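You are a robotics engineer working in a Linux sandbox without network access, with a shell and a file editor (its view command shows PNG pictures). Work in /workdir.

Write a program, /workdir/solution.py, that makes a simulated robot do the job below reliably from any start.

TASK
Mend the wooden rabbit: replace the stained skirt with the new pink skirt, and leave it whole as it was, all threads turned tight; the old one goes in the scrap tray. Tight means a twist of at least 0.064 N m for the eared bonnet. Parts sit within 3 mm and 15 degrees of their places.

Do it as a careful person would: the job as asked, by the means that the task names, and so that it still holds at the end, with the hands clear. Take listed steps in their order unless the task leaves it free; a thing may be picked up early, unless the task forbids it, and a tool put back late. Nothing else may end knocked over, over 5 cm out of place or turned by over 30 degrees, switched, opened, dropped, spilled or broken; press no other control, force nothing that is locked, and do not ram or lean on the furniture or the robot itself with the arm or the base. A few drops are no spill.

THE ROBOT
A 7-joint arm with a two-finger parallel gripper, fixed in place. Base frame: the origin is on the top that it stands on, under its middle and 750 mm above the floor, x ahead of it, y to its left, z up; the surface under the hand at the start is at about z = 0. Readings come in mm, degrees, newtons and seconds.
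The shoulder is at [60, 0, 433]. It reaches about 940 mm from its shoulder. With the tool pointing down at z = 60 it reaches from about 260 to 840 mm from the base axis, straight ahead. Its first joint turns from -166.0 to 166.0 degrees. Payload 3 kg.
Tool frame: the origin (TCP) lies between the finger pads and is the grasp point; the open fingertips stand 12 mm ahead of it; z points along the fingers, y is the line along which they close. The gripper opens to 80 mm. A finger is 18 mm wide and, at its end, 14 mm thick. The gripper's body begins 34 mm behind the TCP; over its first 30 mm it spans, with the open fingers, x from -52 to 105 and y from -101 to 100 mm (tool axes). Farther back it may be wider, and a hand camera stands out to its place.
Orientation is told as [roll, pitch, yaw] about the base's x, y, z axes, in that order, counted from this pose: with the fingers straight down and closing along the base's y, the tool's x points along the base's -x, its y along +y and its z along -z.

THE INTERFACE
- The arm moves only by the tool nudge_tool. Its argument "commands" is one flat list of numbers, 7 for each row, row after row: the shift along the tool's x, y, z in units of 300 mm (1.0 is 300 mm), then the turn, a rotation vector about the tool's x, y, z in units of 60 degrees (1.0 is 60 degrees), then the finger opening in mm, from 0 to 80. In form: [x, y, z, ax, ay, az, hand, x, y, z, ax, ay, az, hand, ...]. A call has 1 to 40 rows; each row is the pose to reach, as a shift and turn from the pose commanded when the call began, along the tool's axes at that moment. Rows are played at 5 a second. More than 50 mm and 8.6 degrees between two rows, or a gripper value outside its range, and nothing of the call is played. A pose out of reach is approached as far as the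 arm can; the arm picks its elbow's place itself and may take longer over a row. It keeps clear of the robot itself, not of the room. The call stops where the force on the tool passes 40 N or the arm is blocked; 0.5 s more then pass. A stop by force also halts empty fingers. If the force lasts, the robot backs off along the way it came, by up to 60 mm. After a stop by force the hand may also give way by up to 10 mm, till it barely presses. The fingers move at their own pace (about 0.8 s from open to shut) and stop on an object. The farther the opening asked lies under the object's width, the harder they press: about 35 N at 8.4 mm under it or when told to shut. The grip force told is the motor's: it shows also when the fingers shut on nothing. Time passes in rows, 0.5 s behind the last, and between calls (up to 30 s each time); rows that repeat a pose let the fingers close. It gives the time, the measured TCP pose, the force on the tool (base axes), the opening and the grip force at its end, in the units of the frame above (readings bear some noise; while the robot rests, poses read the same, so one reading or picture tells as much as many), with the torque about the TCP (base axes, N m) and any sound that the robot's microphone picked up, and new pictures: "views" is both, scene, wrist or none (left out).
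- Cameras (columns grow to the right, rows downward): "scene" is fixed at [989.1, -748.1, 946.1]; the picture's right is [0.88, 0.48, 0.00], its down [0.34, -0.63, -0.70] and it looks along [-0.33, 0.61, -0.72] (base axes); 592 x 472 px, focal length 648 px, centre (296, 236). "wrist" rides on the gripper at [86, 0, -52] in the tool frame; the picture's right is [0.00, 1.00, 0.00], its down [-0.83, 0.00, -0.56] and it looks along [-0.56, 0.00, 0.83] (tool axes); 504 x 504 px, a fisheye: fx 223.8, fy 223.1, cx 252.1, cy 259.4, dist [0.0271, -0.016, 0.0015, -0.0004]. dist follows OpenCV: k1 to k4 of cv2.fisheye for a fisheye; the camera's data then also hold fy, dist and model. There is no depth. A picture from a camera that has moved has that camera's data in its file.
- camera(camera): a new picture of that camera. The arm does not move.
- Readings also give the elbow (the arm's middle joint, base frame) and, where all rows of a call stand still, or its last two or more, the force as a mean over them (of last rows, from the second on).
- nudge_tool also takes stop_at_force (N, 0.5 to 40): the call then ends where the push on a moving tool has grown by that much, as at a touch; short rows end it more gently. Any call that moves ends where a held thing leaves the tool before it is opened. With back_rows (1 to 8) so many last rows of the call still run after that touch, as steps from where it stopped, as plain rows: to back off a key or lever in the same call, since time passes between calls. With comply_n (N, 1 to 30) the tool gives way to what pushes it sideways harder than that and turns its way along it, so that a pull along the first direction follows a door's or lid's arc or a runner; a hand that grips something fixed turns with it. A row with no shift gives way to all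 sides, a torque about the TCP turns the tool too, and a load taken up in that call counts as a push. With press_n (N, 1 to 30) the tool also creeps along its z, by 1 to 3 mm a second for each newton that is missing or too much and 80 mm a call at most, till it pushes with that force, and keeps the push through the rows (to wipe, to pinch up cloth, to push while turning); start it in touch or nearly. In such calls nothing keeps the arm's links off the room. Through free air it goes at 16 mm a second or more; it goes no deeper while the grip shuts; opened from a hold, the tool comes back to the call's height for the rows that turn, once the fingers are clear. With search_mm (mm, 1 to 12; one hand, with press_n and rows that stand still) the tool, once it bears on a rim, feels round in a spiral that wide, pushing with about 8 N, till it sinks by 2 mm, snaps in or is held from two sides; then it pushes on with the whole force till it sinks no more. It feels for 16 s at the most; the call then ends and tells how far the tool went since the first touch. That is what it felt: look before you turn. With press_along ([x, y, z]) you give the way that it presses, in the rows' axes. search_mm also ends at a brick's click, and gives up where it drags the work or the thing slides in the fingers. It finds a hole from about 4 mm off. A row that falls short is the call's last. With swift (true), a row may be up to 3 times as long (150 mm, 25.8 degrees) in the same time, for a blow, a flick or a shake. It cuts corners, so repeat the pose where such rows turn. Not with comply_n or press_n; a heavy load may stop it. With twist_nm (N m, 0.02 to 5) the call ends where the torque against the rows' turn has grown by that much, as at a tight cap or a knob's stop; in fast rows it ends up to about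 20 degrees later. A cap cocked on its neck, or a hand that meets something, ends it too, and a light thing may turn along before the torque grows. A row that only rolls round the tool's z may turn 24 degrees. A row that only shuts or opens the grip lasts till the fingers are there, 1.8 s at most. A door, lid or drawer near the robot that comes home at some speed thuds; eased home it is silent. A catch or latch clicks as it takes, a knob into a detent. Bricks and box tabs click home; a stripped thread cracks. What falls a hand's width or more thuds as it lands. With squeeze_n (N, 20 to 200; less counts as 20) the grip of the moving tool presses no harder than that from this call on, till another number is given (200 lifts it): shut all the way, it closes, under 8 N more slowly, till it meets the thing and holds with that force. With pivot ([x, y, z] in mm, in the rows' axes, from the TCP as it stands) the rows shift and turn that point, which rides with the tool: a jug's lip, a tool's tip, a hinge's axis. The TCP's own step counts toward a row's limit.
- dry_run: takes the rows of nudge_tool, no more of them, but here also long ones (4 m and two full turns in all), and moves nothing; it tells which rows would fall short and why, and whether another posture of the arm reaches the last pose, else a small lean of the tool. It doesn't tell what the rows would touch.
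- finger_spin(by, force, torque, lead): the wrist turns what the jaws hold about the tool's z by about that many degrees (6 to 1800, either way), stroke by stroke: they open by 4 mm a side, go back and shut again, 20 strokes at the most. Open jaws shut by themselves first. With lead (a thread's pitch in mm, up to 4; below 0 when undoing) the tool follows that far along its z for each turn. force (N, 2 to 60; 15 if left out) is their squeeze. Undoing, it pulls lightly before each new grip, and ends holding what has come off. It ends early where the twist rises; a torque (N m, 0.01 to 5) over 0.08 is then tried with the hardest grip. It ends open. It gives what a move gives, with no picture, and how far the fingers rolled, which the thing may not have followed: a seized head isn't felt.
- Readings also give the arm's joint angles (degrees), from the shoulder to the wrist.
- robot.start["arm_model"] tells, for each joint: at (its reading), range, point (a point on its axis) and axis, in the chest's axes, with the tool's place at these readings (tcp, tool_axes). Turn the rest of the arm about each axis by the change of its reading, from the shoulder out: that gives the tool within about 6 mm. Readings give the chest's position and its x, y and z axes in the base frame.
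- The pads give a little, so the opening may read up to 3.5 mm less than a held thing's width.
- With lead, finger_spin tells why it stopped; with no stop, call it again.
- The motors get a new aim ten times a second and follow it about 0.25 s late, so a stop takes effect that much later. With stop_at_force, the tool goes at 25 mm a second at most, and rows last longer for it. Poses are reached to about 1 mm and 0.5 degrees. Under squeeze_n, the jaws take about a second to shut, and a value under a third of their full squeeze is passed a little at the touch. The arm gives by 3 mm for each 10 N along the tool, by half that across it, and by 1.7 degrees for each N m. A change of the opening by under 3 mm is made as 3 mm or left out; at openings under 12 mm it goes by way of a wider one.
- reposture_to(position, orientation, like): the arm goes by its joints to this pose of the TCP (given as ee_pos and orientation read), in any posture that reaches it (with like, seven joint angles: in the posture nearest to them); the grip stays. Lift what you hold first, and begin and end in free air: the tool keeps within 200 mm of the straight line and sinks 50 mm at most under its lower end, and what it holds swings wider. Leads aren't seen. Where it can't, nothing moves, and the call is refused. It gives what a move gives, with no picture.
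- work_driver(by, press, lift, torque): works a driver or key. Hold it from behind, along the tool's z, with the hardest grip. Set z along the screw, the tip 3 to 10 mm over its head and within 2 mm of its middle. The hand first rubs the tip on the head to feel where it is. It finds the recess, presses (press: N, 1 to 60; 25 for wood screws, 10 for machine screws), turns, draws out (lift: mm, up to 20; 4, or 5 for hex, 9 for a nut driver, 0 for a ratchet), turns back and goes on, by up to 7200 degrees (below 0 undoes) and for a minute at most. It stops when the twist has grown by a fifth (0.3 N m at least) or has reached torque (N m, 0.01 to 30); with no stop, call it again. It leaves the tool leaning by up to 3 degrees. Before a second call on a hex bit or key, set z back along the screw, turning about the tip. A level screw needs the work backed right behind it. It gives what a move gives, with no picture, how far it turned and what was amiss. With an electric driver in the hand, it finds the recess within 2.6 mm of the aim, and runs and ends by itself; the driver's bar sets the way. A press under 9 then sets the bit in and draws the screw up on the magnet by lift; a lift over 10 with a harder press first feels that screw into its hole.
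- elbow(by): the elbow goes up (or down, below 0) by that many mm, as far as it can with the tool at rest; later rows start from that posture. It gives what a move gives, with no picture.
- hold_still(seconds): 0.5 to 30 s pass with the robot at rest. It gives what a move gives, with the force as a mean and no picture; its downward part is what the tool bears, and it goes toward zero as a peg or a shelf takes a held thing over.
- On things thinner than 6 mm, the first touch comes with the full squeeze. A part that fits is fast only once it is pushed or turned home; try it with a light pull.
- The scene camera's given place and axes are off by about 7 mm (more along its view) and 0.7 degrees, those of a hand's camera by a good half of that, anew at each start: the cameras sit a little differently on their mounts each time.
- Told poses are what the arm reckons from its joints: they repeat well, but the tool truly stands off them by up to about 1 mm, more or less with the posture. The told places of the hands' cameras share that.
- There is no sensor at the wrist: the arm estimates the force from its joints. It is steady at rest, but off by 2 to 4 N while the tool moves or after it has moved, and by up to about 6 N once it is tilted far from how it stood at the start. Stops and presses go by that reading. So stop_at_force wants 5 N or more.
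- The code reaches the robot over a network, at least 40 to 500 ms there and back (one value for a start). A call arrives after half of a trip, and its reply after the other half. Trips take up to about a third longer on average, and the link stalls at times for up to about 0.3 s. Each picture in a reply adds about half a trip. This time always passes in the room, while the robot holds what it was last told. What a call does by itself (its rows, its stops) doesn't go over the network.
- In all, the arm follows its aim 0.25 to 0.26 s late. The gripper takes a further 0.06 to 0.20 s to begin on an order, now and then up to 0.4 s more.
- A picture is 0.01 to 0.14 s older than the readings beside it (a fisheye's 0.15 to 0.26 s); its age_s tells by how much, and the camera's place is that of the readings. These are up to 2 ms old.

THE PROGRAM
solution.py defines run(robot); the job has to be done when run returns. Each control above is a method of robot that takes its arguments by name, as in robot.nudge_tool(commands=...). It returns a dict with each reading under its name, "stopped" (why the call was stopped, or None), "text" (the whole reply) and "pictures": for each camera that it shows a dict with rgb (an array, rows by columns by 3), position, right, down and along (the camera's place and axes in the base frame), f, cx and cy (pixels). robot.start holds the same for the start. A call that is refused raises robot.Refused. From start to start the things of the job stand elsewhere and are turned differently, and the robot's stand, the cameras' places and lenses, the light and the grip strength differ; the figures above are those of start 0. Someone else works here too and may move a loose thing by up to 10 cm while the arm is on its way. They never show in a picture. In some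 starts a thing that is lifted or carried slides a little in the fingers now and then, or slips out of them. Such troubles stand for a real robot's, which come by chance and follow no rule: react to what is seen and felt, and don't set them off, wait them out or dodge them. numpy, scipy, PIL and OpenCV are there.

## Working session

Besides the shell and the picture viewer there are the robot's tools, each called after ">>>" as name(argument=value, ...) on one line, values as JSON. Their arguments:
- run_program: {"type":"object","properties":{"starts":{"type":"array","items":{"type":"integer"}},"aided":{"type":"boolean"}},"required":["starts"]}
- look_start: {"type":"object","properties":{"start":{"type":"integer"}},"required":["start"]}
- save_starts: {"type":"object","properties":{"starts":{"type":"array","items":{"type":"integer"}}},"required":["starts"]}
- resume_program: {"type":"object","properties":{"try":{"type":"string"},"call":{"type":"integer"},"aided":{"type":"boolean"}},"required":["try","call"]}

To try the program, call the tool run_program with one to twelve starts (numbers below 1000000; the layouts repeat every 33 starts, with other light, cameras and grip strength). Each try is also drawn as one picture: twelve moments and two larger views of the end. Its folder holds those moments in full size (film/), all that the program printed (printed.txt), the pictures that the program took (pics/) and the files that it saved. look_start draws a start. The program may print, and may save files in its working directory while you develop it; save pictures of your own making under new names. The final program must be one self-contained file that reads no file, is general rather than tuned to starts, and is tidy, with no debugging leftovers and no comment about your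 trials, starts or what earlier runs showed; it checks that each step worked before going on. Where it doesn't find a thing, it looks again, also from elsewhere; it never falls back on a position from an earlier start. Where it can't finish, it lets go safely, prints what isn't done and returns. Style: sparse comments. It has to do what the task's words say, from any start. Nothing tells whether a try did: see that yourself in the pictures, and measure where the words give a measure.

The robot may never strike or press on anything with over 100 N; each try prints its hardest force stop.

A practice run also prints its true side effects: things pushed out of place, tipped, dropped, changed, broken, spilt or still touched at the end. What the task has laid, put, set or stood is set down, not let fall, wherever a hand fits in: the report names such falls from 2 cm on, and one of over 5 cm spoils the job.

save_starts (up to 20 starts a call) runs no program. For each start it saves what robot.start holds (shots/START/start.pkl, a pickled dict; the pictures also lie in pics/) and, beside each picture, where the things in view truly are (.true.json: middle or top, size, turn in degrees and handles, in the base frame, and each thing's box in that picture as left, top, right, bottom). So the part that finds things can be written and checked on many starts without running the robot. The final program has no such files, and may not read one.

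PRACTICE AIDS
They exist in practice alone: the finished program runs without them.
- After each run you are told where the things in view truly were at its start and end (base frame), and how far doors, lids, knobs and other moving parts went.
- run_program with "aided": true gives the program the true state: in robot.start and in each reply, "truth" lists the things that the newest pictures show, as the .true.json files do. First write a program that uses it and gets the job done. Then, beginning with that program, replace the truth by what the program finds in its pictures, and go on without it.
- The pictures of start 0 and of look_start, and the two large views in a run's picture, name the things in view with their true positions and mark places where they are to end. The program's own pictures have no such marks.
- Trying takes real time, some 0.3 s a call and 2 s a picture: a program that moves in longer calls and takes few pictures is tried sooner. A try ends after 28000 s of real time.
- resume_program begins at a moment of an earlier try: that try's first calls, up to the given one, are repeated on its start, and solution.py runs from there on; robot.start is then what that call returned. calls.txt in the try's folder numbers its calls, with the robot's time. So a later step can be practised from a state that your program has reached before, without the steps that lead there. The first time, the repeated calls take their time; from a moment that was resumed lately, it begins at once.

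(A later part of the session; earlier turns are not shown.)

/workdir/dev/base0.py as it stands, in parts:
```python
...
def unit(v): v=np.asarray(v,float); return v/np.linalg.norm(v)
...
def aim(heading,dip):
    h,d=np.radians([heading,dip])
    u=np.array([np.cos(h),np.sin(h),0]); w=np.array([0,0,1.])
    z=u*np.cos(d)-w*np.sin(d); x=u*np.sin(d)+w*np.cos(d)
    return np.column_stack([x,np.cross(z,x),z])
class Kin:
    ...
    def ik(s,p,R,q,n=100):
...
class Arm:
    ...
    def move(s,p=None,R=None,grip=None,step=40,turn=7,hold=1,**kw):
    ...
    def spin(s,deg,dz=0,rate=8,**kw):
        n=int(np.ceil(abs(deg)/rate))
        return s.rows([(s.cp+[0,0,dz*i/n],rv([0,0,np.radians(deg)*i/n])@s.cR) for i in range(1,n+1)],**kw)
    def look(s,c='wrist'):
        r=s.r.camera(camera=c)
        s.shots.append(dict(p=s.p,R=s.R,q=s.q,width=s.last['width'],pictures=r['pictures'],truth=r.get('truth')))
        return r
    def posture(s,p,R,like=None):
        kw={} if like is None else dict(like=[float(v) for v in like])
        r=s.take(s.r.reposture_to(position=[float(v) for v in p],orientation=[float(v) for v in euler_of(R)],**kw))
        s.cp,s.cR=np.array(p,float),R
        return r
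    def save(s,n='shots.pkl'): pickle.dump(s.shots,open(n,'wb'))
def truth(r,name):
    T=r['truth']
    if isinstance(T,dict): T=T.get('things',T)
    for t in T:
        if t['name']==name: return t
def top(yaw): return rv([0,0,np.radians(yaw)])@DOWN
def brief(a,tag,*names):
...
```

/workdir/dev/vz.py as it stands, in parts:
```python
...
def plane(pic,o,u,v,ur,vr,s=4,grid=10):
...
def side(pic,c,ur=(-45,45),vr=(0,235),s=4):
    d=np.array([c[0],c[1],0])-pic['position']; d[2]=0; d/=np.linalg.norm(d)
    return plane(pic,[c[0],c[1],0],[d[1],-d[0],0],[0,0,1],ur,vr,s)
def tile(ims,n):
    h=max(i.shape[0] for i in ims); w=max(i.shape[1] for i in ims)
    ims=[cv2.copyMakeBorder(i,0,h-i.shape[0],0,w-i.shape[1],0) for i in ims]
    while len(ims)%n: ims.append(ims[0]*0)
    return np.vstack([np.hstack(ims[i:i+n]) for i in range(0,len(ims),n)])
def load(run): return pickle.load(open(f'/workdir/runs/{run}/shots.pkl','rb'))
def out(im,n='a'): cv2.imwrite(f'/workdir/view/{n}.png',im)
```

>>> run_program(starts=[0], aided=true)

```text
start 0: the program ran to its end; ended at 101 s after 37 calls; force stops 0; side effects: bunny hat is still touched; picture: runs/005_start0/film.png
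truly, at the start (base frame, mm): rabbit stand middle [641.0, -31.0, 86.0], turned 39.0 degrees; pink skirt middle [700.0, -213.0, 25.0], turned 13.0 degrees; blue bodice middle [644.0, -34.0, 91.0], turned 39.0 degrees; ruff collar middle [641.0, -31.0, 115.0], turned 39.0 degrees; wooden rabbit head middle [644.0, -34.0, 140.0], turned 39.0 degrees; eared bonnet middle [641.0, -31.0, 194.0], turned 39.0 degrees; stained skirt middle [641.0, -31.0, 47.0], turned 39.0 degrees; scrap tray top [660.0, 125.0, 4.0], turned 90.0 degrees; doll ear middle [269.0, -163.0, 224.0], turned to 0.1 degrees (shut -60.0, open 60.0); ball of yarn middle [379.0, 67.0, 104.0], turned -70.0 degrees; ball of yarn middle [448.0, 1.0, 49.0], turned -83.0 degrees; ball of yarn middle [337.0, -14.0, 53.0], turned 110.0 degrees; doll ear middle [195.0, -161.0, 224.0], turned to 0.1 degrees (shut -60.0, open 60.0); wicker basket middle [390.0, 70.0, 43.0], turned -82.0 degrees; far doll arm middle [297.0, -209.0, 67.0], turned to 0.0 degrees (shut -40.0, open 170.0); ball of yarn middle [427.0, 153.0, 55.0], turned 99.0 degrees
truly, at the end (base frame, mm): rabbit stand middle [640.0, -32.0, 86.0], turned 39.0 degrees; pink skirt middle [700.0, -213.0, 25.0], turned 13.0 degrees; blue bodice middle [643.0, -35.0, 91.0], turned 39.0 degrees; ruff collar middle [640.0, -32.0, 115.0], turned 39.0 degrees; wooden rabbit head middle [643.0, -35.0, 140.0], turned 39.0 degrees; eared bonnet middle [641.0, -31.0, 242.0], turned 39.0 degrees; stained skirt middle [640.0, -32.0, 47.0], turned 39.0 degrees; scrap tray top [660.0, 125.0, 4.0], turned 90.0 degrees; ball of yarn middle [448.0, 1.0, 49.0], turned -83.0 degrees; scrap tray middle [660.0, 125.0, 11.0], turned 90.0 degrees; ball of yarn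 middle [379.0, 67.0, 104.0], turned -70.0 degrees; ball of yarn middle [427.0, 153.0, 55.0], turned 99.0 degrees; wicker basket middle [390.0, 70.0, 43.0], turned -82.0 degrees; ball of yarn middle [337.0, -14.0, 53.0], turned 110.0 degrees; doll ear middle [269.0, -163.0, 224.0], turned to 0.1 degrees (shut -60.0, open 60.0); ball of yarn middle [320.0, 137.0, 48.0], turned -94.0 degrees
truly, parts that move: doll ear turns from -60 (shut) to 60 (open) degrees: 0.1 at the start, 0.1 to 0.1 on the way, 0.1 at the end; doll ear turns from -60 (shut) to 60 (open) degrees: 0.1 at the start, 0.1 to 0.1 on the way, 0.1 at the end; far doll arm turns from -40 (shut) to 170 (open) degrees: 0 at the start, 0 to 0 on the way, 0 at the end; doll ear turns from -60 (shut) to 60 (open) degrees: 0.1 at the start, 0.1 to 0.1 on the way, 0.1 at the end
32 j7 -49 stop= | bonnet [640, -32, 197] y-141 t0 | stand [641, -32, 87] y39 t0 | head [643, -35, 141] y39 t0
[163.0, 230.0] 1.0
open t51.5 p[641.0, -30.8, 201.8] yaw39.0 F[-0.7, -2.0, 0.9] T[0.11, -0.12, 0.08] w49.6 ff0 j7 -49 stop= | bonnet [641, -32, 196] y-141 t0 | stand [641, -32, 86] y39 t0
shut t57.2 p[640.9, -30.9, 201.8] yaw-140.9 F[-0.1, -1.5, 1.5] T[0.12, -0.23, 0.18] w5.8 ff33 j7 112 stop= | bonnet [641, -32, 196] y-141 t0 | stand [641, -32, 86] y39 t0
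spun t63.3 p[640.8, -31.1, 202.4] yaw39.1 F[0.2, -0.8, -0.1] T[-0.13, -0.07, 0.02] w5.8 ff34 j7 -49 stop= | bonnet [641, -32, 196] y39 t0 | stand [641, -32, 86] y39 t0
pull t64.5 p[640.5, -30.5, 205.0] yaw39.1 F[-0.8, -1.5, -9.2] T[0.0, -0.19, -0.07] w5.8 ff33 j7 -49 stop= | bonnet [641, -31, 199] y39 t0 | stand [640, -31, 88] y39 t0 | head [643, -34, 143] y39 t0
[166.0, 232.0] 3.0
open t69.1 p[640.6, -30.6, 201.4] yaw39.1 F[-0.5, -0.5, 1.0] T[-0.18, -0.11, 0.06] w50.3 ff0 j7 -49 stop= | bonnet [640, -31, 196] y39 t0 | stand [640, -31, 86] y39 t0
shut t74.8 p[640.5, -30.5, 203.0] yaw-140.9 F[0.2, -1.3, 1.6] T[0.11, 0.04, 0.14] w6.1 ff32 j7 112 stop= | bonnet [640, -31, 196] y39 t0 | stand [640, -31, 86] y39 t0
spun t81.0 p[640.4, -30.7, 203.5] yaw38.9 F[0.2, -0.7, 1.0] T[-0.01, -0.05, 0.1] w6.1 ff32 j7 -49 stop= | bonnet [640, -31, 197] y-141 t0 | stand [640, -31, 86] y39 t0
pull t82.2 p[640.6, -31.1, 206.1] yaw38.8 F[-0.5, -0.5, -7.9] T[-0.13, -0.17, 0.06] w6.1 ff32 j7 -49 stop= | bonnet [641, -31, 199] y-141 t0 | stand [640, -32, 88] y38 t0 | head [643, -34, 143] y38 t0
[166.0, 233.0] 3.0
open t87.0 p[640.6, -31.2, 202.2] yaw38.8 F[-0.3, -0.8, 2.0] T[-0.16, -0.15, 0.0] w49.6 ff0 j7 -49 stop= | bonnet [640, -32, 197] y-141 t0 | stand [640, -32, 86] y39 t0
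shut t92.7 p[640.8, -30.8, 203.9] yaw-141.0 F[-0.3, -0.3, 1.3] T[0.05, -0.14, 0.13] w6.1 ff30 j7 113 stop= | bonnet [640, -32, 197] y-141 t0 | stand [640, -32, 86] y39 t0
spun t98.1 p[640.7, -31.2, 205.3] yaw39.4 F[-1.6, -3.0, 1.2] T[0.08, -0.06, -0.06] w6.1 ff30 j7 -49 stop= | bonnet [641, -31, 198] y39 t0 | stand [641, -32, 86] y39 t0
pull t99.4 p[640.5, -31.0, 209.2] yaw39.1 F[-0.3, -0.9, 0.6] T[0.01, -0.18, -0.07] w6.1 ff30 j7 -49 stop= | bonnet [641, -31, 202] y39 t0 | stand [640, -32, 86] y39 t0 | head [643, -35, 140] y39 t0
[168.0, 235.0] 0.0
lift t100.4 p[640.7, -30.9, 249.1] yaw39.1 F[-1.2, -1.1, 1.6] T[-0.03, -0.19, 0.0] w6.1 ff31 j7 -48 stop= | bonnet [641, -31, 242] y39 t0 | stand [640, -32, 86] y39 t0 | head [643, -35, 140] y39 t0
```

```bash
cd /workdir; grep -A1 -E '^(pull)' runs/005_start0/printed.txt | cut -c1-170 | head -12; cat runs/005_start0/calls.txt | tail -3
cat > dev/e4.py <<'E'
def run(robot):
    a=Arm(robot); K=Kin(robot.start); a.cp=np.array([641,-31,249.]); a.cR=top(39)
    c=np.array([640,-32,0.])
    a.look()
    b=np.array([560,-330,0.])
    a.move(a.cp+[0,0,20]); a.move(b+[0,0,269],top(0)); a.move(b+[0,0,45]); 
    a.move(b+[0,0,34],step=1.5,stop_at_force=5); brief(a,'set','bonnet')
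    a.move(grip=50,hold=3); a.move(a.cp+[0,0,60],views='wrist'); brief(a,'up','bonnet')
    a.move(b+[0,0,230]); a.move(c+[0,0,230],top(39),grip=80); a.move(c+[0,0,190],views='wrist')
    a.move(c+[0,0,142],step=10); a.move(grip=0,hold=5,squeeze_n=30,views='wrist'); brief(a,'head','head','stand')
    a.spin(20); brief(a,'head turn','head','stand'); a.spin(-20)
    a.move(c+[0,0,215],step=10,views='wrist'); brief(a,'head lift','head','stand')
    b=np.array([640,-330,0.])
    a.move(b+[0,0,215],top(0)); a.move(b+[0,0,30]); a.move(b+[0,0,18],step=1.5,stop_at_force=5); brief(a,'set','head')
    a.move(grip=80,hold=3); a.move(a.cp+[0,0,40],views='wrist'); brief(a,'up','head')
    a.move(b+[0,0,260])
    R=aim(90,20); p=c+[0,-90,260]
    q,e,m=K.ik(p,R,[-21,62,0,89,63,82,27]); a.posture(p,R,q)
    a.move(c+[0,-30,150],views='wrist'); a.move(c+[0,-20,100],views='wrist')
    a.save()
E
cat dev/base0.py dev/e4.py > solution.py
```

```text
pull t17.2 p[641.1, -30.5, 200.7] yaw38.9 F[-0.8, -1.3, -6.0] T[0.02, -0.17, 0.05] w5.8 ff31 j7 -50 stop= | bonnet [640, -32, 196] y-141 t0 | stand [640, -32, 87] y39 t0 
[162.0, 229.0] 1.0
--
pull t33.1 p[640.5, -30.5, 201.8] yaw38.9 F[0.2, -1.0, -7.8] T[0.03, -0.1, 0.22] w5.8 ff32 j7 -49 stop= | bonnet [641, -31, 196] y39 t0 | stand [641, -31, 86] y39 t0 | he
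[163.0, 229.0] 1.0
--
pull t48.4 p[640.8, -30.7, 203.3] yaw39.1 F[-0.7, -1.4, -7.1] T[-0.08, -0.13, 0.01] w6.1 ff32 j7 -49 stop= | bonnet [640, -32, 197] y-141 t0 | stand [641, -32, 87] y39 t0
[163.0, 230.0] 1.0
--
pull t64.5 p[640.5, -30.5, 205.0] yaw39.1 F[-0.8, -1.5, -9.2] T[0.0, -0.19, -0.07] w5.8 ff33 j7 -49 stop= | bonnet [641, -31, 199] y39 t0 | stand [640, -31, 88] y39 t0 | 
[166.0, 232.0] 3.0
--
35 98.1 s nudge_tool
36 99.4 s nudge_tool
37 100.4 s nudge_tool
```

>>> resume_program(try="005_start0", call=37, aided=true)

```text
start 0: the program ran to its end; ended at 143 s after 24 calls; force stops 0; side effects: none; picture: runs/006_start0/film.png
truly, at the start (base frame, mm): rabbit stand middle [641.0, -31.0, 86.0], turned 39.0 degrees; pink skirt middle [700.0, -213.0, 25.0], turned 13.0 degrees; blue bodice middle [644.0, -34.0, 91.0], turned 39.0 degrees; ruff collar middle [641.0, -31.0, 115.0], turned 39.0 degrees; wooden rabbit head middle [644.0, -34.0, 140.0], turned 39.0 degrees; eared bonnet middle [641.0, -31.0, 194.0], turned 39.0 degrees; stained skirt middle [641.0, -31.0, 47.0], turned 39.0 degrees; scrap tray top [660.0, 125.0, 4.0], turned 90.0 degrees; doll ear middle [269.0, -163.0, 224.0], turned to 0.1 degrees (shut -60.0, open 60.0); ball of yarn middle [379.0, 67.0, 104.0], turned -70.0 degrees; ball of yarn middle [448.0, 1.0, 49.0], turned -83.0 degrees; ball of yarn middle [337.0, -14.0, 53.0], turned 110.0 degrees; doll ear middle [195.0, -161.0, 224.0], turned to 0.1 degrees (shut -60.0, open 60.0); wicker basket middle [390.0, 70.0, 43.0], turned -82.0 degrees; far doll arm middle [297.0, -209.0, 67.0], turned to 0.0 degrees (shut -40.0, open 170.0); ball of yarn middle [427.0, 153.0, 55.0], turned 99.0 degrees
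truly, at the end (base frame, mm): rabbit stand middle [640.0, -31.0, 86.0], turned 39.0 degrees; pink skirt middle [700.0, -213.0, 25.0], turned 13.0 degrees; blue bodice middle [642.0, -34.0, 91.0], turned 39.0 degrees; ruff collar middle [640.0, -31.0, 115.0], turned 39.0 degrees; wooden rabbit head middle [641.0, -330.0, 20.0], turned -2.0 degrees; eared bonnet middle [560.0, -331.0, 33.0], turned 0.0 degrees; stained skirt middle [640.0, -31.0, 47.0], turned 39.0 degrees; scrap tray top [660.0, 125.0, 4.0], turned 90.0 degrees; scrap tray middle [660.0, 125.0, 11.0], turned 90.0 degrees; ball of yarn middle [448.0, 1.0, 49.0], turned -83.0 degrees; ball of yarn middle [379.0, 67.0, 104.0], turned -70.0 degrees; wicker basket middle [390.0, 70.0, 43.0], turned -82.0 degrees; ball of yarn middle [427.0, 153.0, 55.0], turned 99.0 degrees; ball of yarn middle [337.0, -14.0, 53.0], turned 110.0 degrees; ball of yarn middle [320.0, 137.0, 48.0], turned -94.0 degrees; far doll arm middle [297.0, -209.0, 67.0], turned to 0.0 degrees (shut -40.0, open 170.0)
truly, parts that move: doll ear turns from -60 (shut) to 60 (open) degrees: 0.1 at the start, 0.1 to 0.1 on the way, 0.1 at the end; doll ear turns from -60 (shut) to 60 (open) degrees: 0.1 at the start, 0.1 to 0.1 on the way, 0.1 at the end; far doll arm turns from -40 (shut) to 170 (open) degrees: 0 at the start, 0 to 0 on the way, 0 at the end; doll ear turns from -60 (shut) to 60 (open) degrees: 0.1 at the start, 0.1 to 0.1 on the way, 0.1 at the end; doll leg turns from -12 (shut) to 85 (open) degrees: -0.1 at the start, -0.1 to -0.1 on the way, -0.1 at the end
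set t108.0 p[559.9, -330.1, 40.7] yaw-0.2 F[-0.9, -0.6, 2.1] T[-0.06, -0.31, 0.11] w6.1 ff30 j7 -53 stop=stopped in row 5: the force on the tool chang | bonnet [560, -331, 33] y0 t0
up t111.1 p[560.1, -329.6, 100.0] yaw-0.2 F[-0.8, -1.6, 0.8] T[0.05, -0.27, -0.03] w50.3 ff0 j7 -51 stop= | bonnet [560, -331, 33] y0 t0
head t121.2 p[640.0, -32.5, 142.5] yaw38.9 F[0.5, -3.5, 3.0] T[0.05, -0.18, 0.13] w51.3 ff28 j7 -50 stop= | head [641, -32, 141] y38 t1 | stand [640, -30, 86] y39 t1
head turn t122.5 p[640.3, -32.6, 142.6] yaw59.4 F[2.1, -3.1, 0.7] T[-0.1, -0.34, -0.12] w51.3 ff27 j7 -69 stop= | head [641, -32, 141] y58 t1 | stand [639, -31, 86] y39 t1
head lift t126.3 p[639.3, -31.1, 214.9] yaw39.2 F[-0.7, -0.8, 1.3] T[0.08, -0.25, -0.13] w51.3 ff28 j7 -49 stop= | head [640, -31, 213] y38 t1 | stand [640, -31, 86] y39 t0
set t132.8 p[640.5, -329.7, 22.2] yaw0.2 F[-0.8, -0.8, 2.2] T[-0.1, -0.28, 0.18] w51.0 ff27 j7 -45 stop=stopped in row 7: the force on the tool chang | head [642, -330, 20] y-2 t2
up t135.5 p[639.6, -329.6, 62.2] yaw0.2 F[-0.3, -1.4, 1.6] T[-0.08, -0.17, 0.02] w79.9 ff0 j7 -45 stop= | head [641, -330, 20] y-2 t0
```

```bash
cd /workdir/dev; python3 - <<'E'
from vz import *
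S=load('006_start0')
ims=[s['pictures']['wrist']['rgb'][:,:,::-1] for s in S if 'wrist' in s['pictures']][-8:]
out(tile(ims,4))
E
```

```text
(no output)
```

View /workdir/view/a.png

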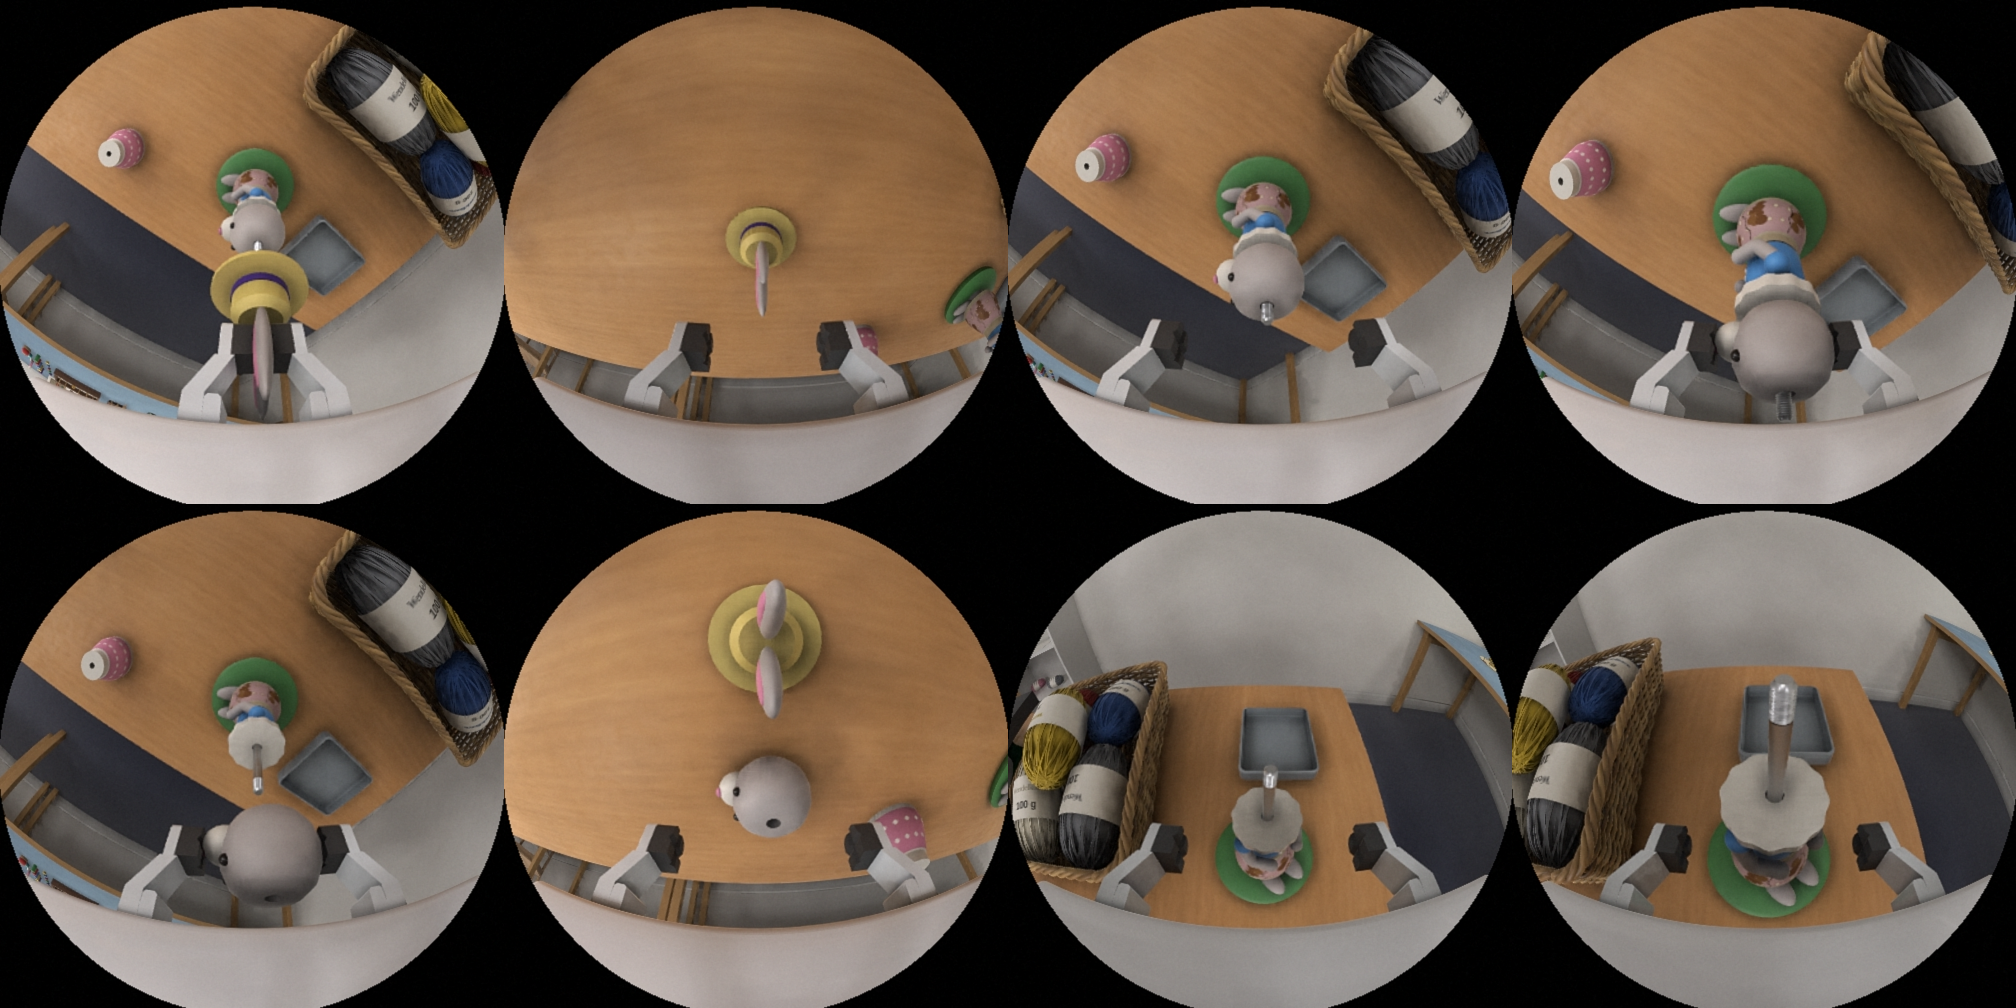

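```bash
cd /workdir/dev; python3 - <<'E'
from vz import *
S=load('006_start0')
W=[s['pictures']['wrist'] for s in S if 'wrist' in s['pictures']][-8:]
a=side(W[7],(644.5,-31),(-20,20),(110,185),9)
b=plane(W[7],(644.5,-31,120),(1,0,0),(0,1,0),(-30,30),(-35,35),9,5)
c=plane(W[5],(641,-326,40),(1,0,0),(0,1,0),(-30,30),(-35,35),9,5)
out(tile([a,b,c],3))
E
cd ..; cat > dev/e5.py <<'E'
def run(robot):
    a=Arm(robot); K=Kin(robot.start)
    c=np.array([640,-31,0.]); u=np.array([0,1,0.])
    def pick(name,z,dip,h=90):
        u=np.array([np.cos(np.radians(h)),np.sin(np.radians(h)),0])
        a.move(c-u*60+[0,0,z+20],aim(h,dip),grip=80); a.move(c+[0,0,z],step=8,stop_at_force=8); brief(a,'at '+name,name,'stand')
        a.move(grip=0,hold=5,squeeze_n=25,views='wrist'); brief(a,'shut',name,'stand')
    def put(name,b,z,h=90):
        a.move([b[0],b[1],a.cp[2]]); a.move([b[0],b[1],z+15]); a.move([b[0],b[1],z-4],step=1.5,stop_at_force=5); brief(a,'set',name)
        a.move(grip=80,hold=3); a.move(a.cp-a.cR[:,2]*30,views='wrist'); brief(a,'off',name)
        a.move([b[0],b[1],220])
    a.move(c+[0,-60,150])
    pick('collar',120,45)
    a.move(c+[0,0,190],step=8,views='wrist'); brief(a,'lift','collar','stand')
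    put('collar',(560,-150),10)
    a.move(c+[0,-60,220])
    pick('bodice',100,40,h=120)
    a.move(c+[0,0,215],step=8,views='wrist'); brief(a,'lift','bodice','stand')
    put('bodice',(620,-170),28)
    a.move(c+[0,-60,220],aim(90,20))
    pick('stained',64,20)
    a.move(c+[0,0,228],step=8,views='wrist'); brief(a,'lift','stained','stand')
    a.move([640,100,228]); a.move([640,100,100]); a.move([660,125,100]); a.move([660,125,44],step=2,stop_at_force=5,views='both');brief(a,'tray','stained','stand')
    a.save()
E
cat dev/base0.py dev/e5.py > solution.py
```

```text
(no output)
```

View /workdir/view/a.png

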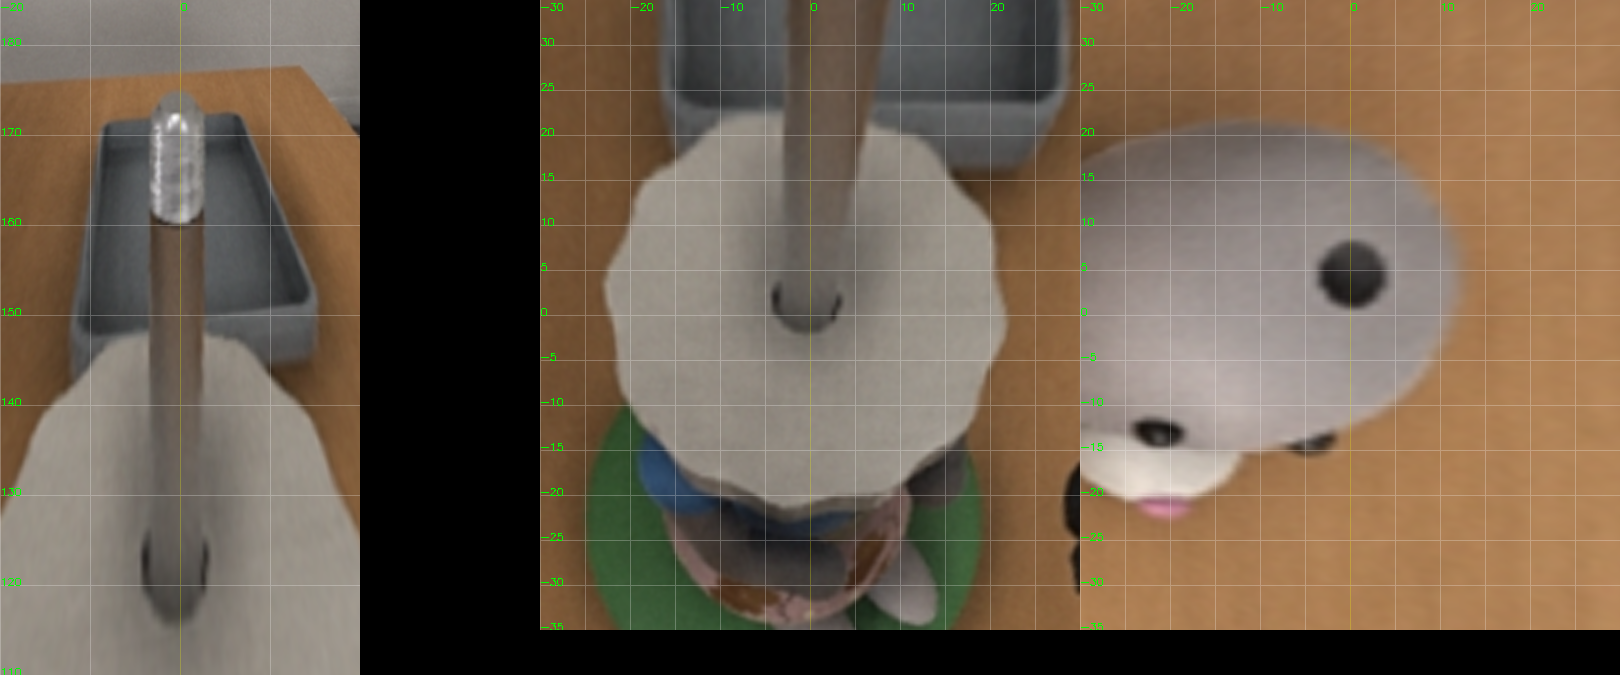

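```bash
cd /workdir; tail -2 runs/006_start0/calls.txt
```

```text
60 141.9 s nudge_tool
61 143.2 s nudge_tool
```

>>> resume_program(try="006_start0", call=61, aided=true)

```text
start 0: the program ran to its end; ended at 211 s after 31 calls; force stops 2, the hardest at 46 N; side effects: bunny stand is still touched; picture: runs/007_start0/film.png
truly, at the start (base frame, mm): rabbit stand middle [641.0, -31.0, 86.0], turned 39.0 degrees; pink skirt middle [700.0, -213.0, 25.0], turned 13.0 degrees; blue bodice middle [644.0, -34.0, 91.0], turned 39.0 degrees; ruff collar middle [641.0, -31.0, 115.0], turned 39.0 degrees; wooden rabbit head middle [644.0, -34.0, 140.0], turned 39.0 degrees; eared bonnet middle [641.0, -31.0, 194.0], turned 39.0 degrees; stained skirt middle [641.0, -31.0, 47.0], turned 39.0 degrees; scrap tray top [660.0, 125.0, 4.0], turned 90.0 degrees; doll ear middle [269.0, -163.0, 224.0], turned to 0.1 degrees (shut -60.0, open 60.0); ball of yarn middle [379.0, 67.0, 104.0], turned -70.0 degrees; ball of yarn middle [448.0, 1.0, 49.0], turned -83.0 degrees; ball of yarn middle [337.0, -14.0, 53.0], turned 110.0 degrees; doll ear middle [195.0, -161.0, 224.0], turned to 0.1 degrees (shut -60.0, open 60.0); wicker basket middle [390.0, 70.0, 43.0], turned -82.0 degrees; far doll arm middle [297.0, -209.0, 67.0], turned to 0.0 degrees (shut -40.0, open 170.0); ball of yarn middle [427.0, 153.0, 55.0], turned 99.0 degrees
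truly, at the end (base frame, mm): rabbit stand middle [640.0, -32.0, 86.0], turned 39.0 degrees; pink skirt middle [700.0, -213.0, 25.0], turned 13.0 degrees; blue bodice middle [622.0, -173.0, 19.0], turned 41.0 degrees; ruff collar middle [560.0, -150.0, 5.0], turned 38.0 degrees; wooden rabbit head middle [641.0, -330.0, 20.0], turned -1.0 degrees; eared bonnet middle [560.0, -331.0, 33.0], turned 0.0 degrees; stained skirt middle [641.0, -32.0, 47.0], turned 43.0 degrees; scrap tray top [660.0, 125.0, 4.0], turned 90.0 degrees; scrap tray middle [660.0, 125.0, 11.0], turned 90.0 degrees; ball of yarn middle [448.0, 1.0, 49.0], turned -83.0 degrees; ball of yarn middle [427.0, 153.0, 55.0], turned 99.0 degrees; ball of yarn middle [380.0, 67.0, 104.0], turned -70.0 degrees; wicker basket middle [390.0, 70.0, 43.0], turned -82.0 degrees; ball of yarn middle [337.0, -14.0, 53.0], turned 110.0 degrees; ball of yarn middle [320.0, 137.0, 48.0], turned -94.0 degrees
truly, parts that move: doll ear turns from -60 (shut) to 60 (open) degrees: 0.1 at the start, 0.1 to 0.1 on the way, 0.1 at the end; doll ear turns from -60 (shut) to 60 (open) degrees: 0.1 at the start, 0.1 to 0.1 on the way, 0.1 at the end; far doll arm turns from -40 (shut) to 170 (open) degrees: 0 at the start, 0 to 0 on the way, 0 at the end; doll ear turns from -60 (shut) to 60 (open) degrees: 0.1 at the start, 0.1 to 0.1 on the way, 0.1 at the end; doll leg turns from -12 (shut) to 85 (open) degrees: -0.1 at the start, -0.1 to -0.1 on the way, -0.1 at the end
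at collar t149.9 p[639.4, -30.6, 119.6] yaw-90.1 F[-0.1, -3.1, -0.3] T[0.12, -0.26, 0.0] w79.9 ff0 j7 34 stop= | collar [640, -31, 115] y39 t0 | stand [640, -31, 86] y39 t0
shut t152.9 p[639.4, -30.7, 119.6] yaw-90.1 F[-0.1, -3.0, -0.2] T[0.11, -0.29, 0.01] w43.2 ff21 j7 34 stop= | collar [639, -31, 115] y38 t0 | stand [640, -31, 86] y39 t0
lift t155.7 p[639.7, -30.5, 189.8] yaw-90.1 F[-1.1, -1.9, 0.3] T[-0.06, -0.24, -0.17] w43.2 ff21 j7 39 stop= | collar [639, -31, 185] y38 t0 | stand [640, -31, 86] y39 t0
set t161.8 p[560.3, -150.0, 15.0] yaw-90.1 F[-0.9, -3.2, 2.3] T[-0.07, -0.33, 0.1] w43.2 ff21 j7 20 stop=stopped in row 9: the force on the tool chang | collar [560, -151, 11] y38 t0
off t164.7 p[559.6, -170.9, 36.6] yaw-90.1 F[-0.4, -1.7, 0.4] T[-0.03, -0.03, 0.0] w79.9 ff0 j7 21 stop= | collar [560, -150, 5] y38 t0
at bodice t173.4 p[639.1, -30.1, 100.1] yaw-59.8 F[-0.8, -2.1, 0.4] T[-0.12, -0.33, -0.33] w79.9 ff0 j7 26 stop= | bodice [642, -34, 91] y39 t0 | stand [640, -31, 86] y39 t0
shut t176.2 p[639.2, -30.2, 100.0] yaw-59.8 F[-0.5, -2.1, 0.4] T[-0.12, -0.3, -0.32] w49.6 ff23 j7 26 stop= | bodice [642, -35, 91] y39 t0 | stand [640, -31, 86] y39 t0
lift t180.2 p[639.1, -30.0, 214.6] yaw-59.8 F[-0.1, -2.0, -0.1] T[-0.17, -0.09, -0.23] w49.6 ff22 j7 30 stop= | bodice [642, -34, 206] y39 t0 | stand [640, -31, 86] y39 t0
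set t187.4 p[619.6, -169.9, 26.3] yaw-59.8 F[-0.6, -1.8, 1.3] T[-0.06, -0.22, 0.0] w49.6 ff20 j7 20 stop=stopped in row 14: the force on the tool chan | bodice [622, -173, 19] y41 t0
off t190.2 p[630.7, -189.7, 45.8] yaw-59.8 F[-0.4, -2.5, 1.0] T[-0.1, -0.25, -0.21] w79.6 ff0 j7 21 stop= | bodice [622, -173, 19] y41 t0
at stained t199.3 p[639.6, -31.3, 63.7] yaw-89.8 F[-0.2, -3.3, 0.3] T[0.01, -0.08, -0.18] w79.6 ff0 j7 27 stop= | stained [640, -31, 47] y39 t0 | stand [640, -31, 86] y39 t0
shut t202.3 p[639.7, -31.4, 63.6] yaw-89.9 F[-0.2, -3.3, 0.4] T[0.0, -0.06, -0.18] w43.9 ff21 j7 27 stop= | stained [640, -31, 47] y39 t0 | stand [640, -31, 86] y39 t0
lift t205.0 p[639.5, -31.3, 145.2] yaw-90.0 F[-1.3, -2.2, 0.1] T[-0.06, -0.04, -0.1] w31.3 ff0 j7 30 stop=stopped in row 11: the held thing left the to | stained [640, -32, 47] y42 t0 | stand [640, -31, 86] y39 t0
tray t210.5 p[649.4, 101.9, 163.2] yaw-88.6 F[-0.9, -2.6, 1.9] T[-0.31, -0.06, -0.18] w0.0 ff0 j7 32 stop=stopped in row 3: the force on the tool chang {'stops so far': '2, the hardest at 46 N'} | stained [641, -32, 47] y43 t0 | stand [640, -32, 86] y39 t0
```

```bash
cd /workdir/dev; cat ../runs/007_start0/printed.txt | cut -c1-230 | head -5; python3 - <<'E'
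from vz import *
S=load('007_start0')
ims=[s['pictures']['wrist']['rgb'][:,:,::-1] for s in S if 'wrist' in s['pictures']][-9:]+[S[-1]['pictures']['scene']['rgb'][:,:,::-1]]
out(tile(ims,4))
E
```

```text
at collar t149.9 p[639.4, -30.6, 119.6] yaw-90.1 F[-0.1, -3.1, -0.3] T[0.12, -0.26, 0.0] w79.9 ff0 j7 34 stop= | collar [640, -31, 115] y39 t0 | stand [640, -31, 86] y39 t0
shut t152.9 p[639.4, -30.7, 119.6] yaw-90.1 F[-0.1, -3.0, -0.2] T[0.11, -0.29, 0.01] w43.2 ff21 j7 34 stop= | collar [639, -31, 115] y38 t0 | stand [640, -31, 86] y39 t0
lift t155.7 p[639.7, -30.5, 189.8] yaw-90.1 F[-1.1, -1.9, 0.3] T[-0.06, -0.24, -0.17] w43.2 ff21 j7 39 stop= | collar [639, -31, 185] y38 t0 | stand [640, -31, 86] y39 t0
set t161.8 p[560.3, -150.0, 15.0] yaw-90.1 F[-0.9, -3.2, 2.3] T[-0.07, -0.33, 0.1] w43.2 ff21 j7 20 stop=stopped in row 9: the force on the tool chang | collar [560, -151, 11] y38 t0
off t164.7 p[559.6, -170.9, 36.6] yaw-90.1 F[-0.4, -1.7, 0.4] T[-0.03, -0.03, 0.0] w79.9 ff0 j7 21 stop= | collar [560, -150, 5] y38 t0Traceback (most recent call last):
  File "<stdin>", line 3, in <module>
KeyError: 'scene'
```

View /workdir/view/a.png

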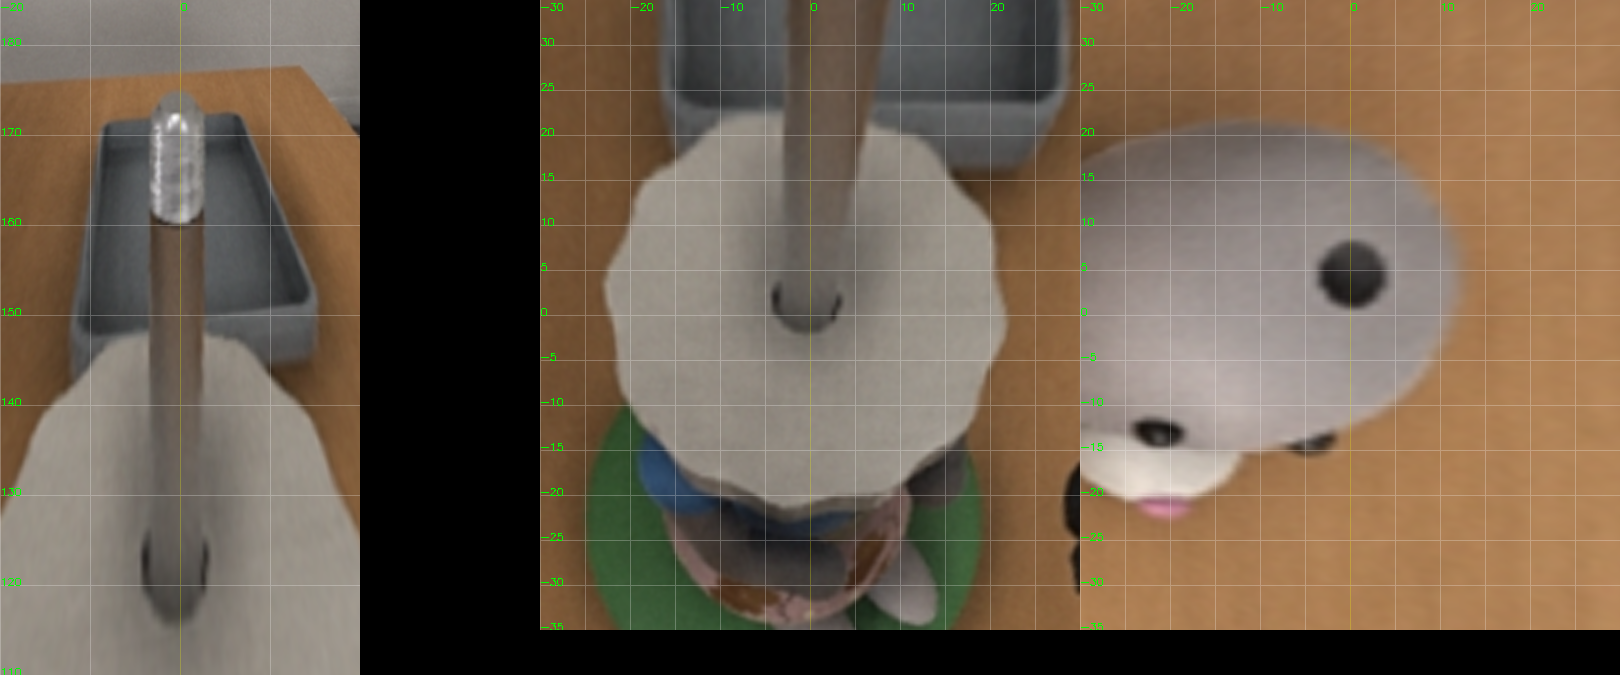

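```bash
cd /workdir/dev; python3 - <<'E'
from vz import *
S=load('007_start0')
ims=[s['pictures']['wrist']['rgb'][:,:,::-1] for s in S if 'wrist' in s['pictures']][-8:]
out(tile(ims,4))
E
```

```text
(no output)
```

View /workdir/view/a.png

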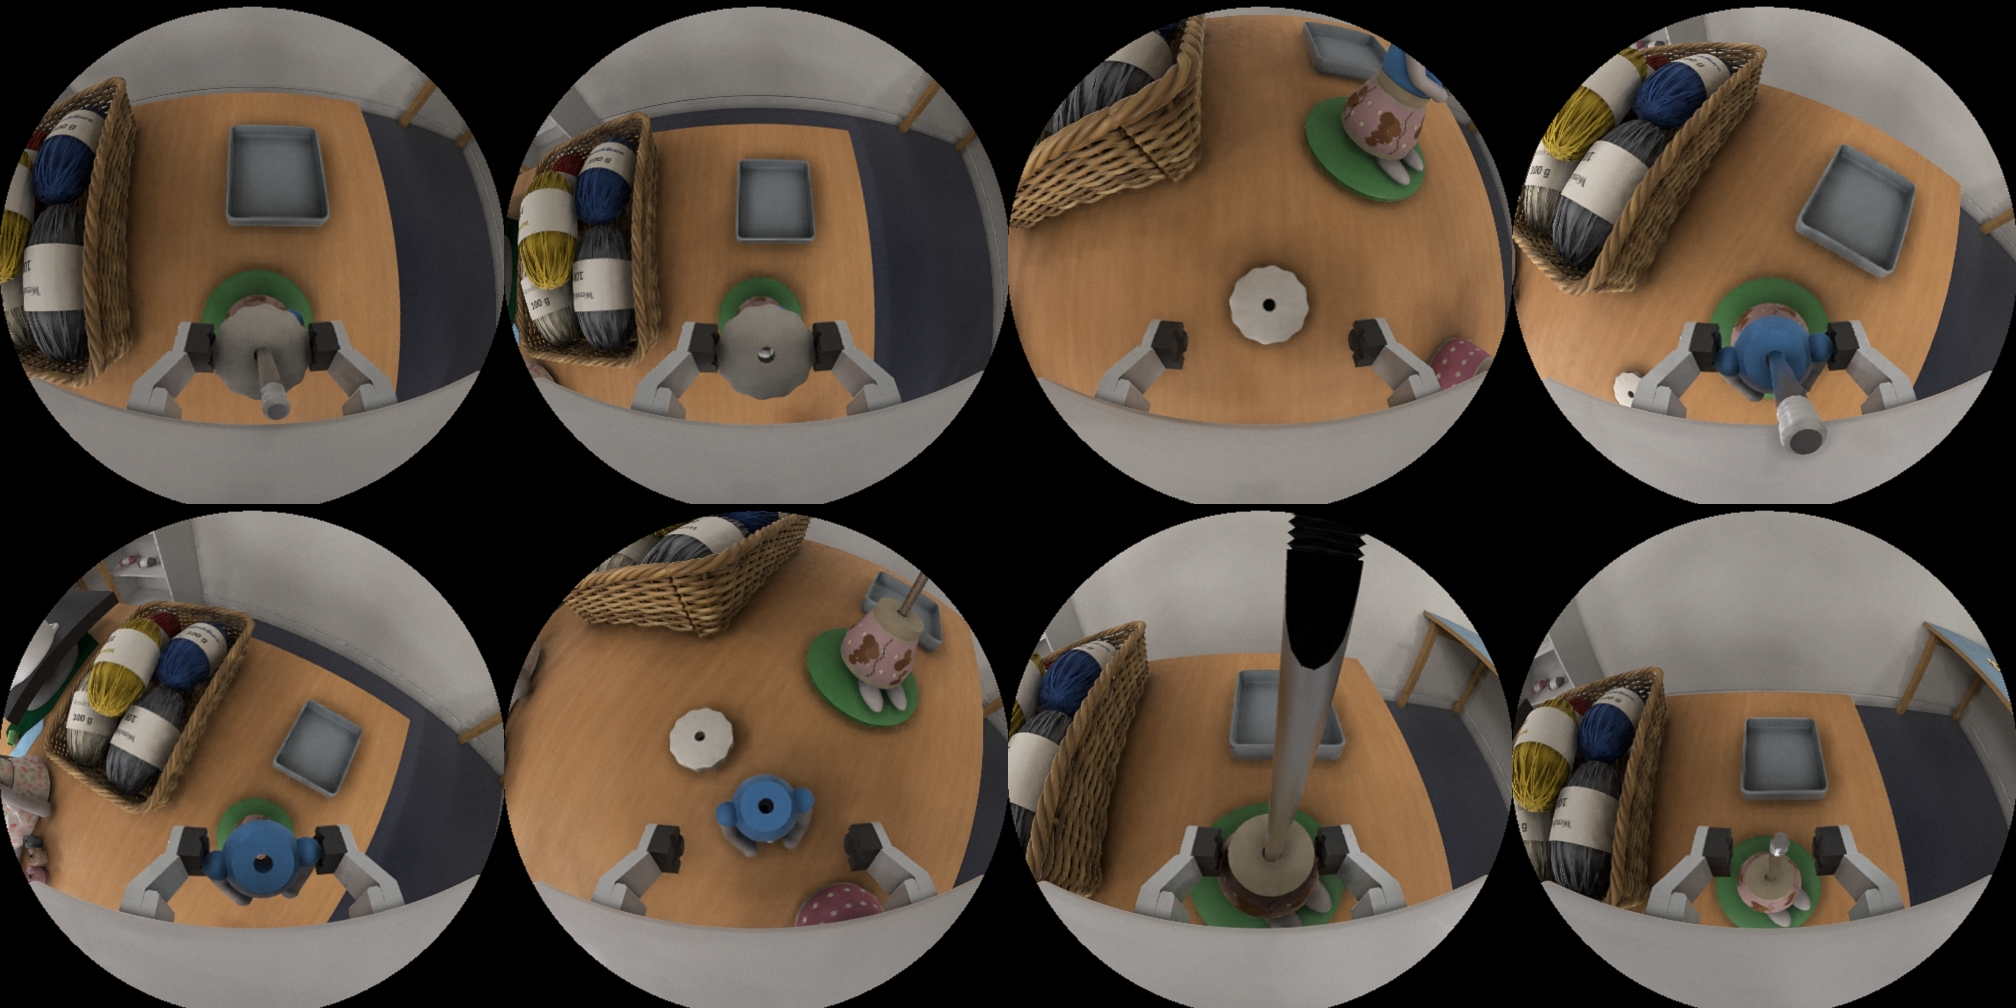

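```bash
cd /workdir; grep -n "" runs/007_start0/calls.txt | sed -n '80,86p'; cat > dev/e6.py <<'E'
def run(robot):
    a=Arm(robot); K=Kin(robot.start)
    def rod():
        c=np.array(truth(a.last,'rabbit stand')['centre']); c[2]=0; return c
    def U(h): return np.array([np.cos(np.radians(h)),np.sin(np.radians(h)),0])
    def pick(name,c,z,dip,h=90):
        a.move(c-U(h)*50+[0,0,max(z+30,230)],aim(h,dip),grip=80)
        a.move(c-U(h)*50+[0,0,z+20],views='wrist'); a.move(c+[0,0,z],step=8,stop_at_force=8); brief(a,'at '+name,name,'stand')
        a.move(grip=0,hold=5,squeeze_n=35,views='wrist'); brief(a,'shut',name,'stand')
    def thread(name,off,ztop,zend):
        c=rod()+off
        a.move([a.cp[0],a.cp[1],ztop+12],step=15); a.move(c+[0,0,ztop+12],views='wrist'); brief(a,'over',name,'stand')
        r=a.move(c+[0,0,ztop-12],step=2,stop_at_force=6); brief(a,'on',name,'stand')
        r=a.move(c+[0,0,zend-2],step=5,stop_at_force=8); brief(a,'down',name,'stand')
        a.move(grip=80,hold=3); u=a.cR[:,2].copy(); u[2]=0; a.move(a.cp-unit(u)*50+[0,0,15]); brief(a,'off',name,'stand')
        a.move([a.cp[0],a.cp[1],230])
    c=rod()
    pick('stained',c,72,20)
    r=a.move(c+[0,0,236],step=8,views='wrist'); brief(a,'lift','stained','stand')
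    if r['stopped']: return
    a.move([660,125,236],aim(60,30)); a.move([660,125,80]); a.move([660,125,44],step=2,stop_at_force=5,views='both');brief(a,'tray','stained','stand')
    a.move(grip=80,hold=3); a.move(a.cp+[0,0,60]);brief(a,'tray','stained','stand'); a.move([660,125,236])
    pick('pink',np.array([700,-213,0.]),50,20,h=30)
    a.move([700,-213,236],step=15); a.move([660,-100,236],aim(90,20))
    thread('pink',[1.5,0,0],221,72)
    pick('bodice',np.array([620,-170,0.]),27,40,h=120)
    thread('bodice',[0,2,0],198,99)
    pick('collar',np.array([560,-150,0.]),16,45,h=90)
    thread('collar',[-2.5,0,0],187,126)
    pick('wooden',np.array([641,-326,0.]),21,45,h=-90+180)
    a.move([641,-326,204],step=15); a.move([641,-200,204],aim(129,45))
    thread('wooden',[0,0,0],192,141)
    a.save()
E
cat dev/base0.py dev/e6.py > solution.py
```

```text
80:80 187.4 s nudge_tool
81:81 189.1 s nudge_tool
82:82 190.2 s nudge_tool
83:83 192.1 s nudge_tool
84:84 194.1 s nudge_tool
85:85 195.8 s nudge_tool
86:86 199.3 s nudge_tool
```

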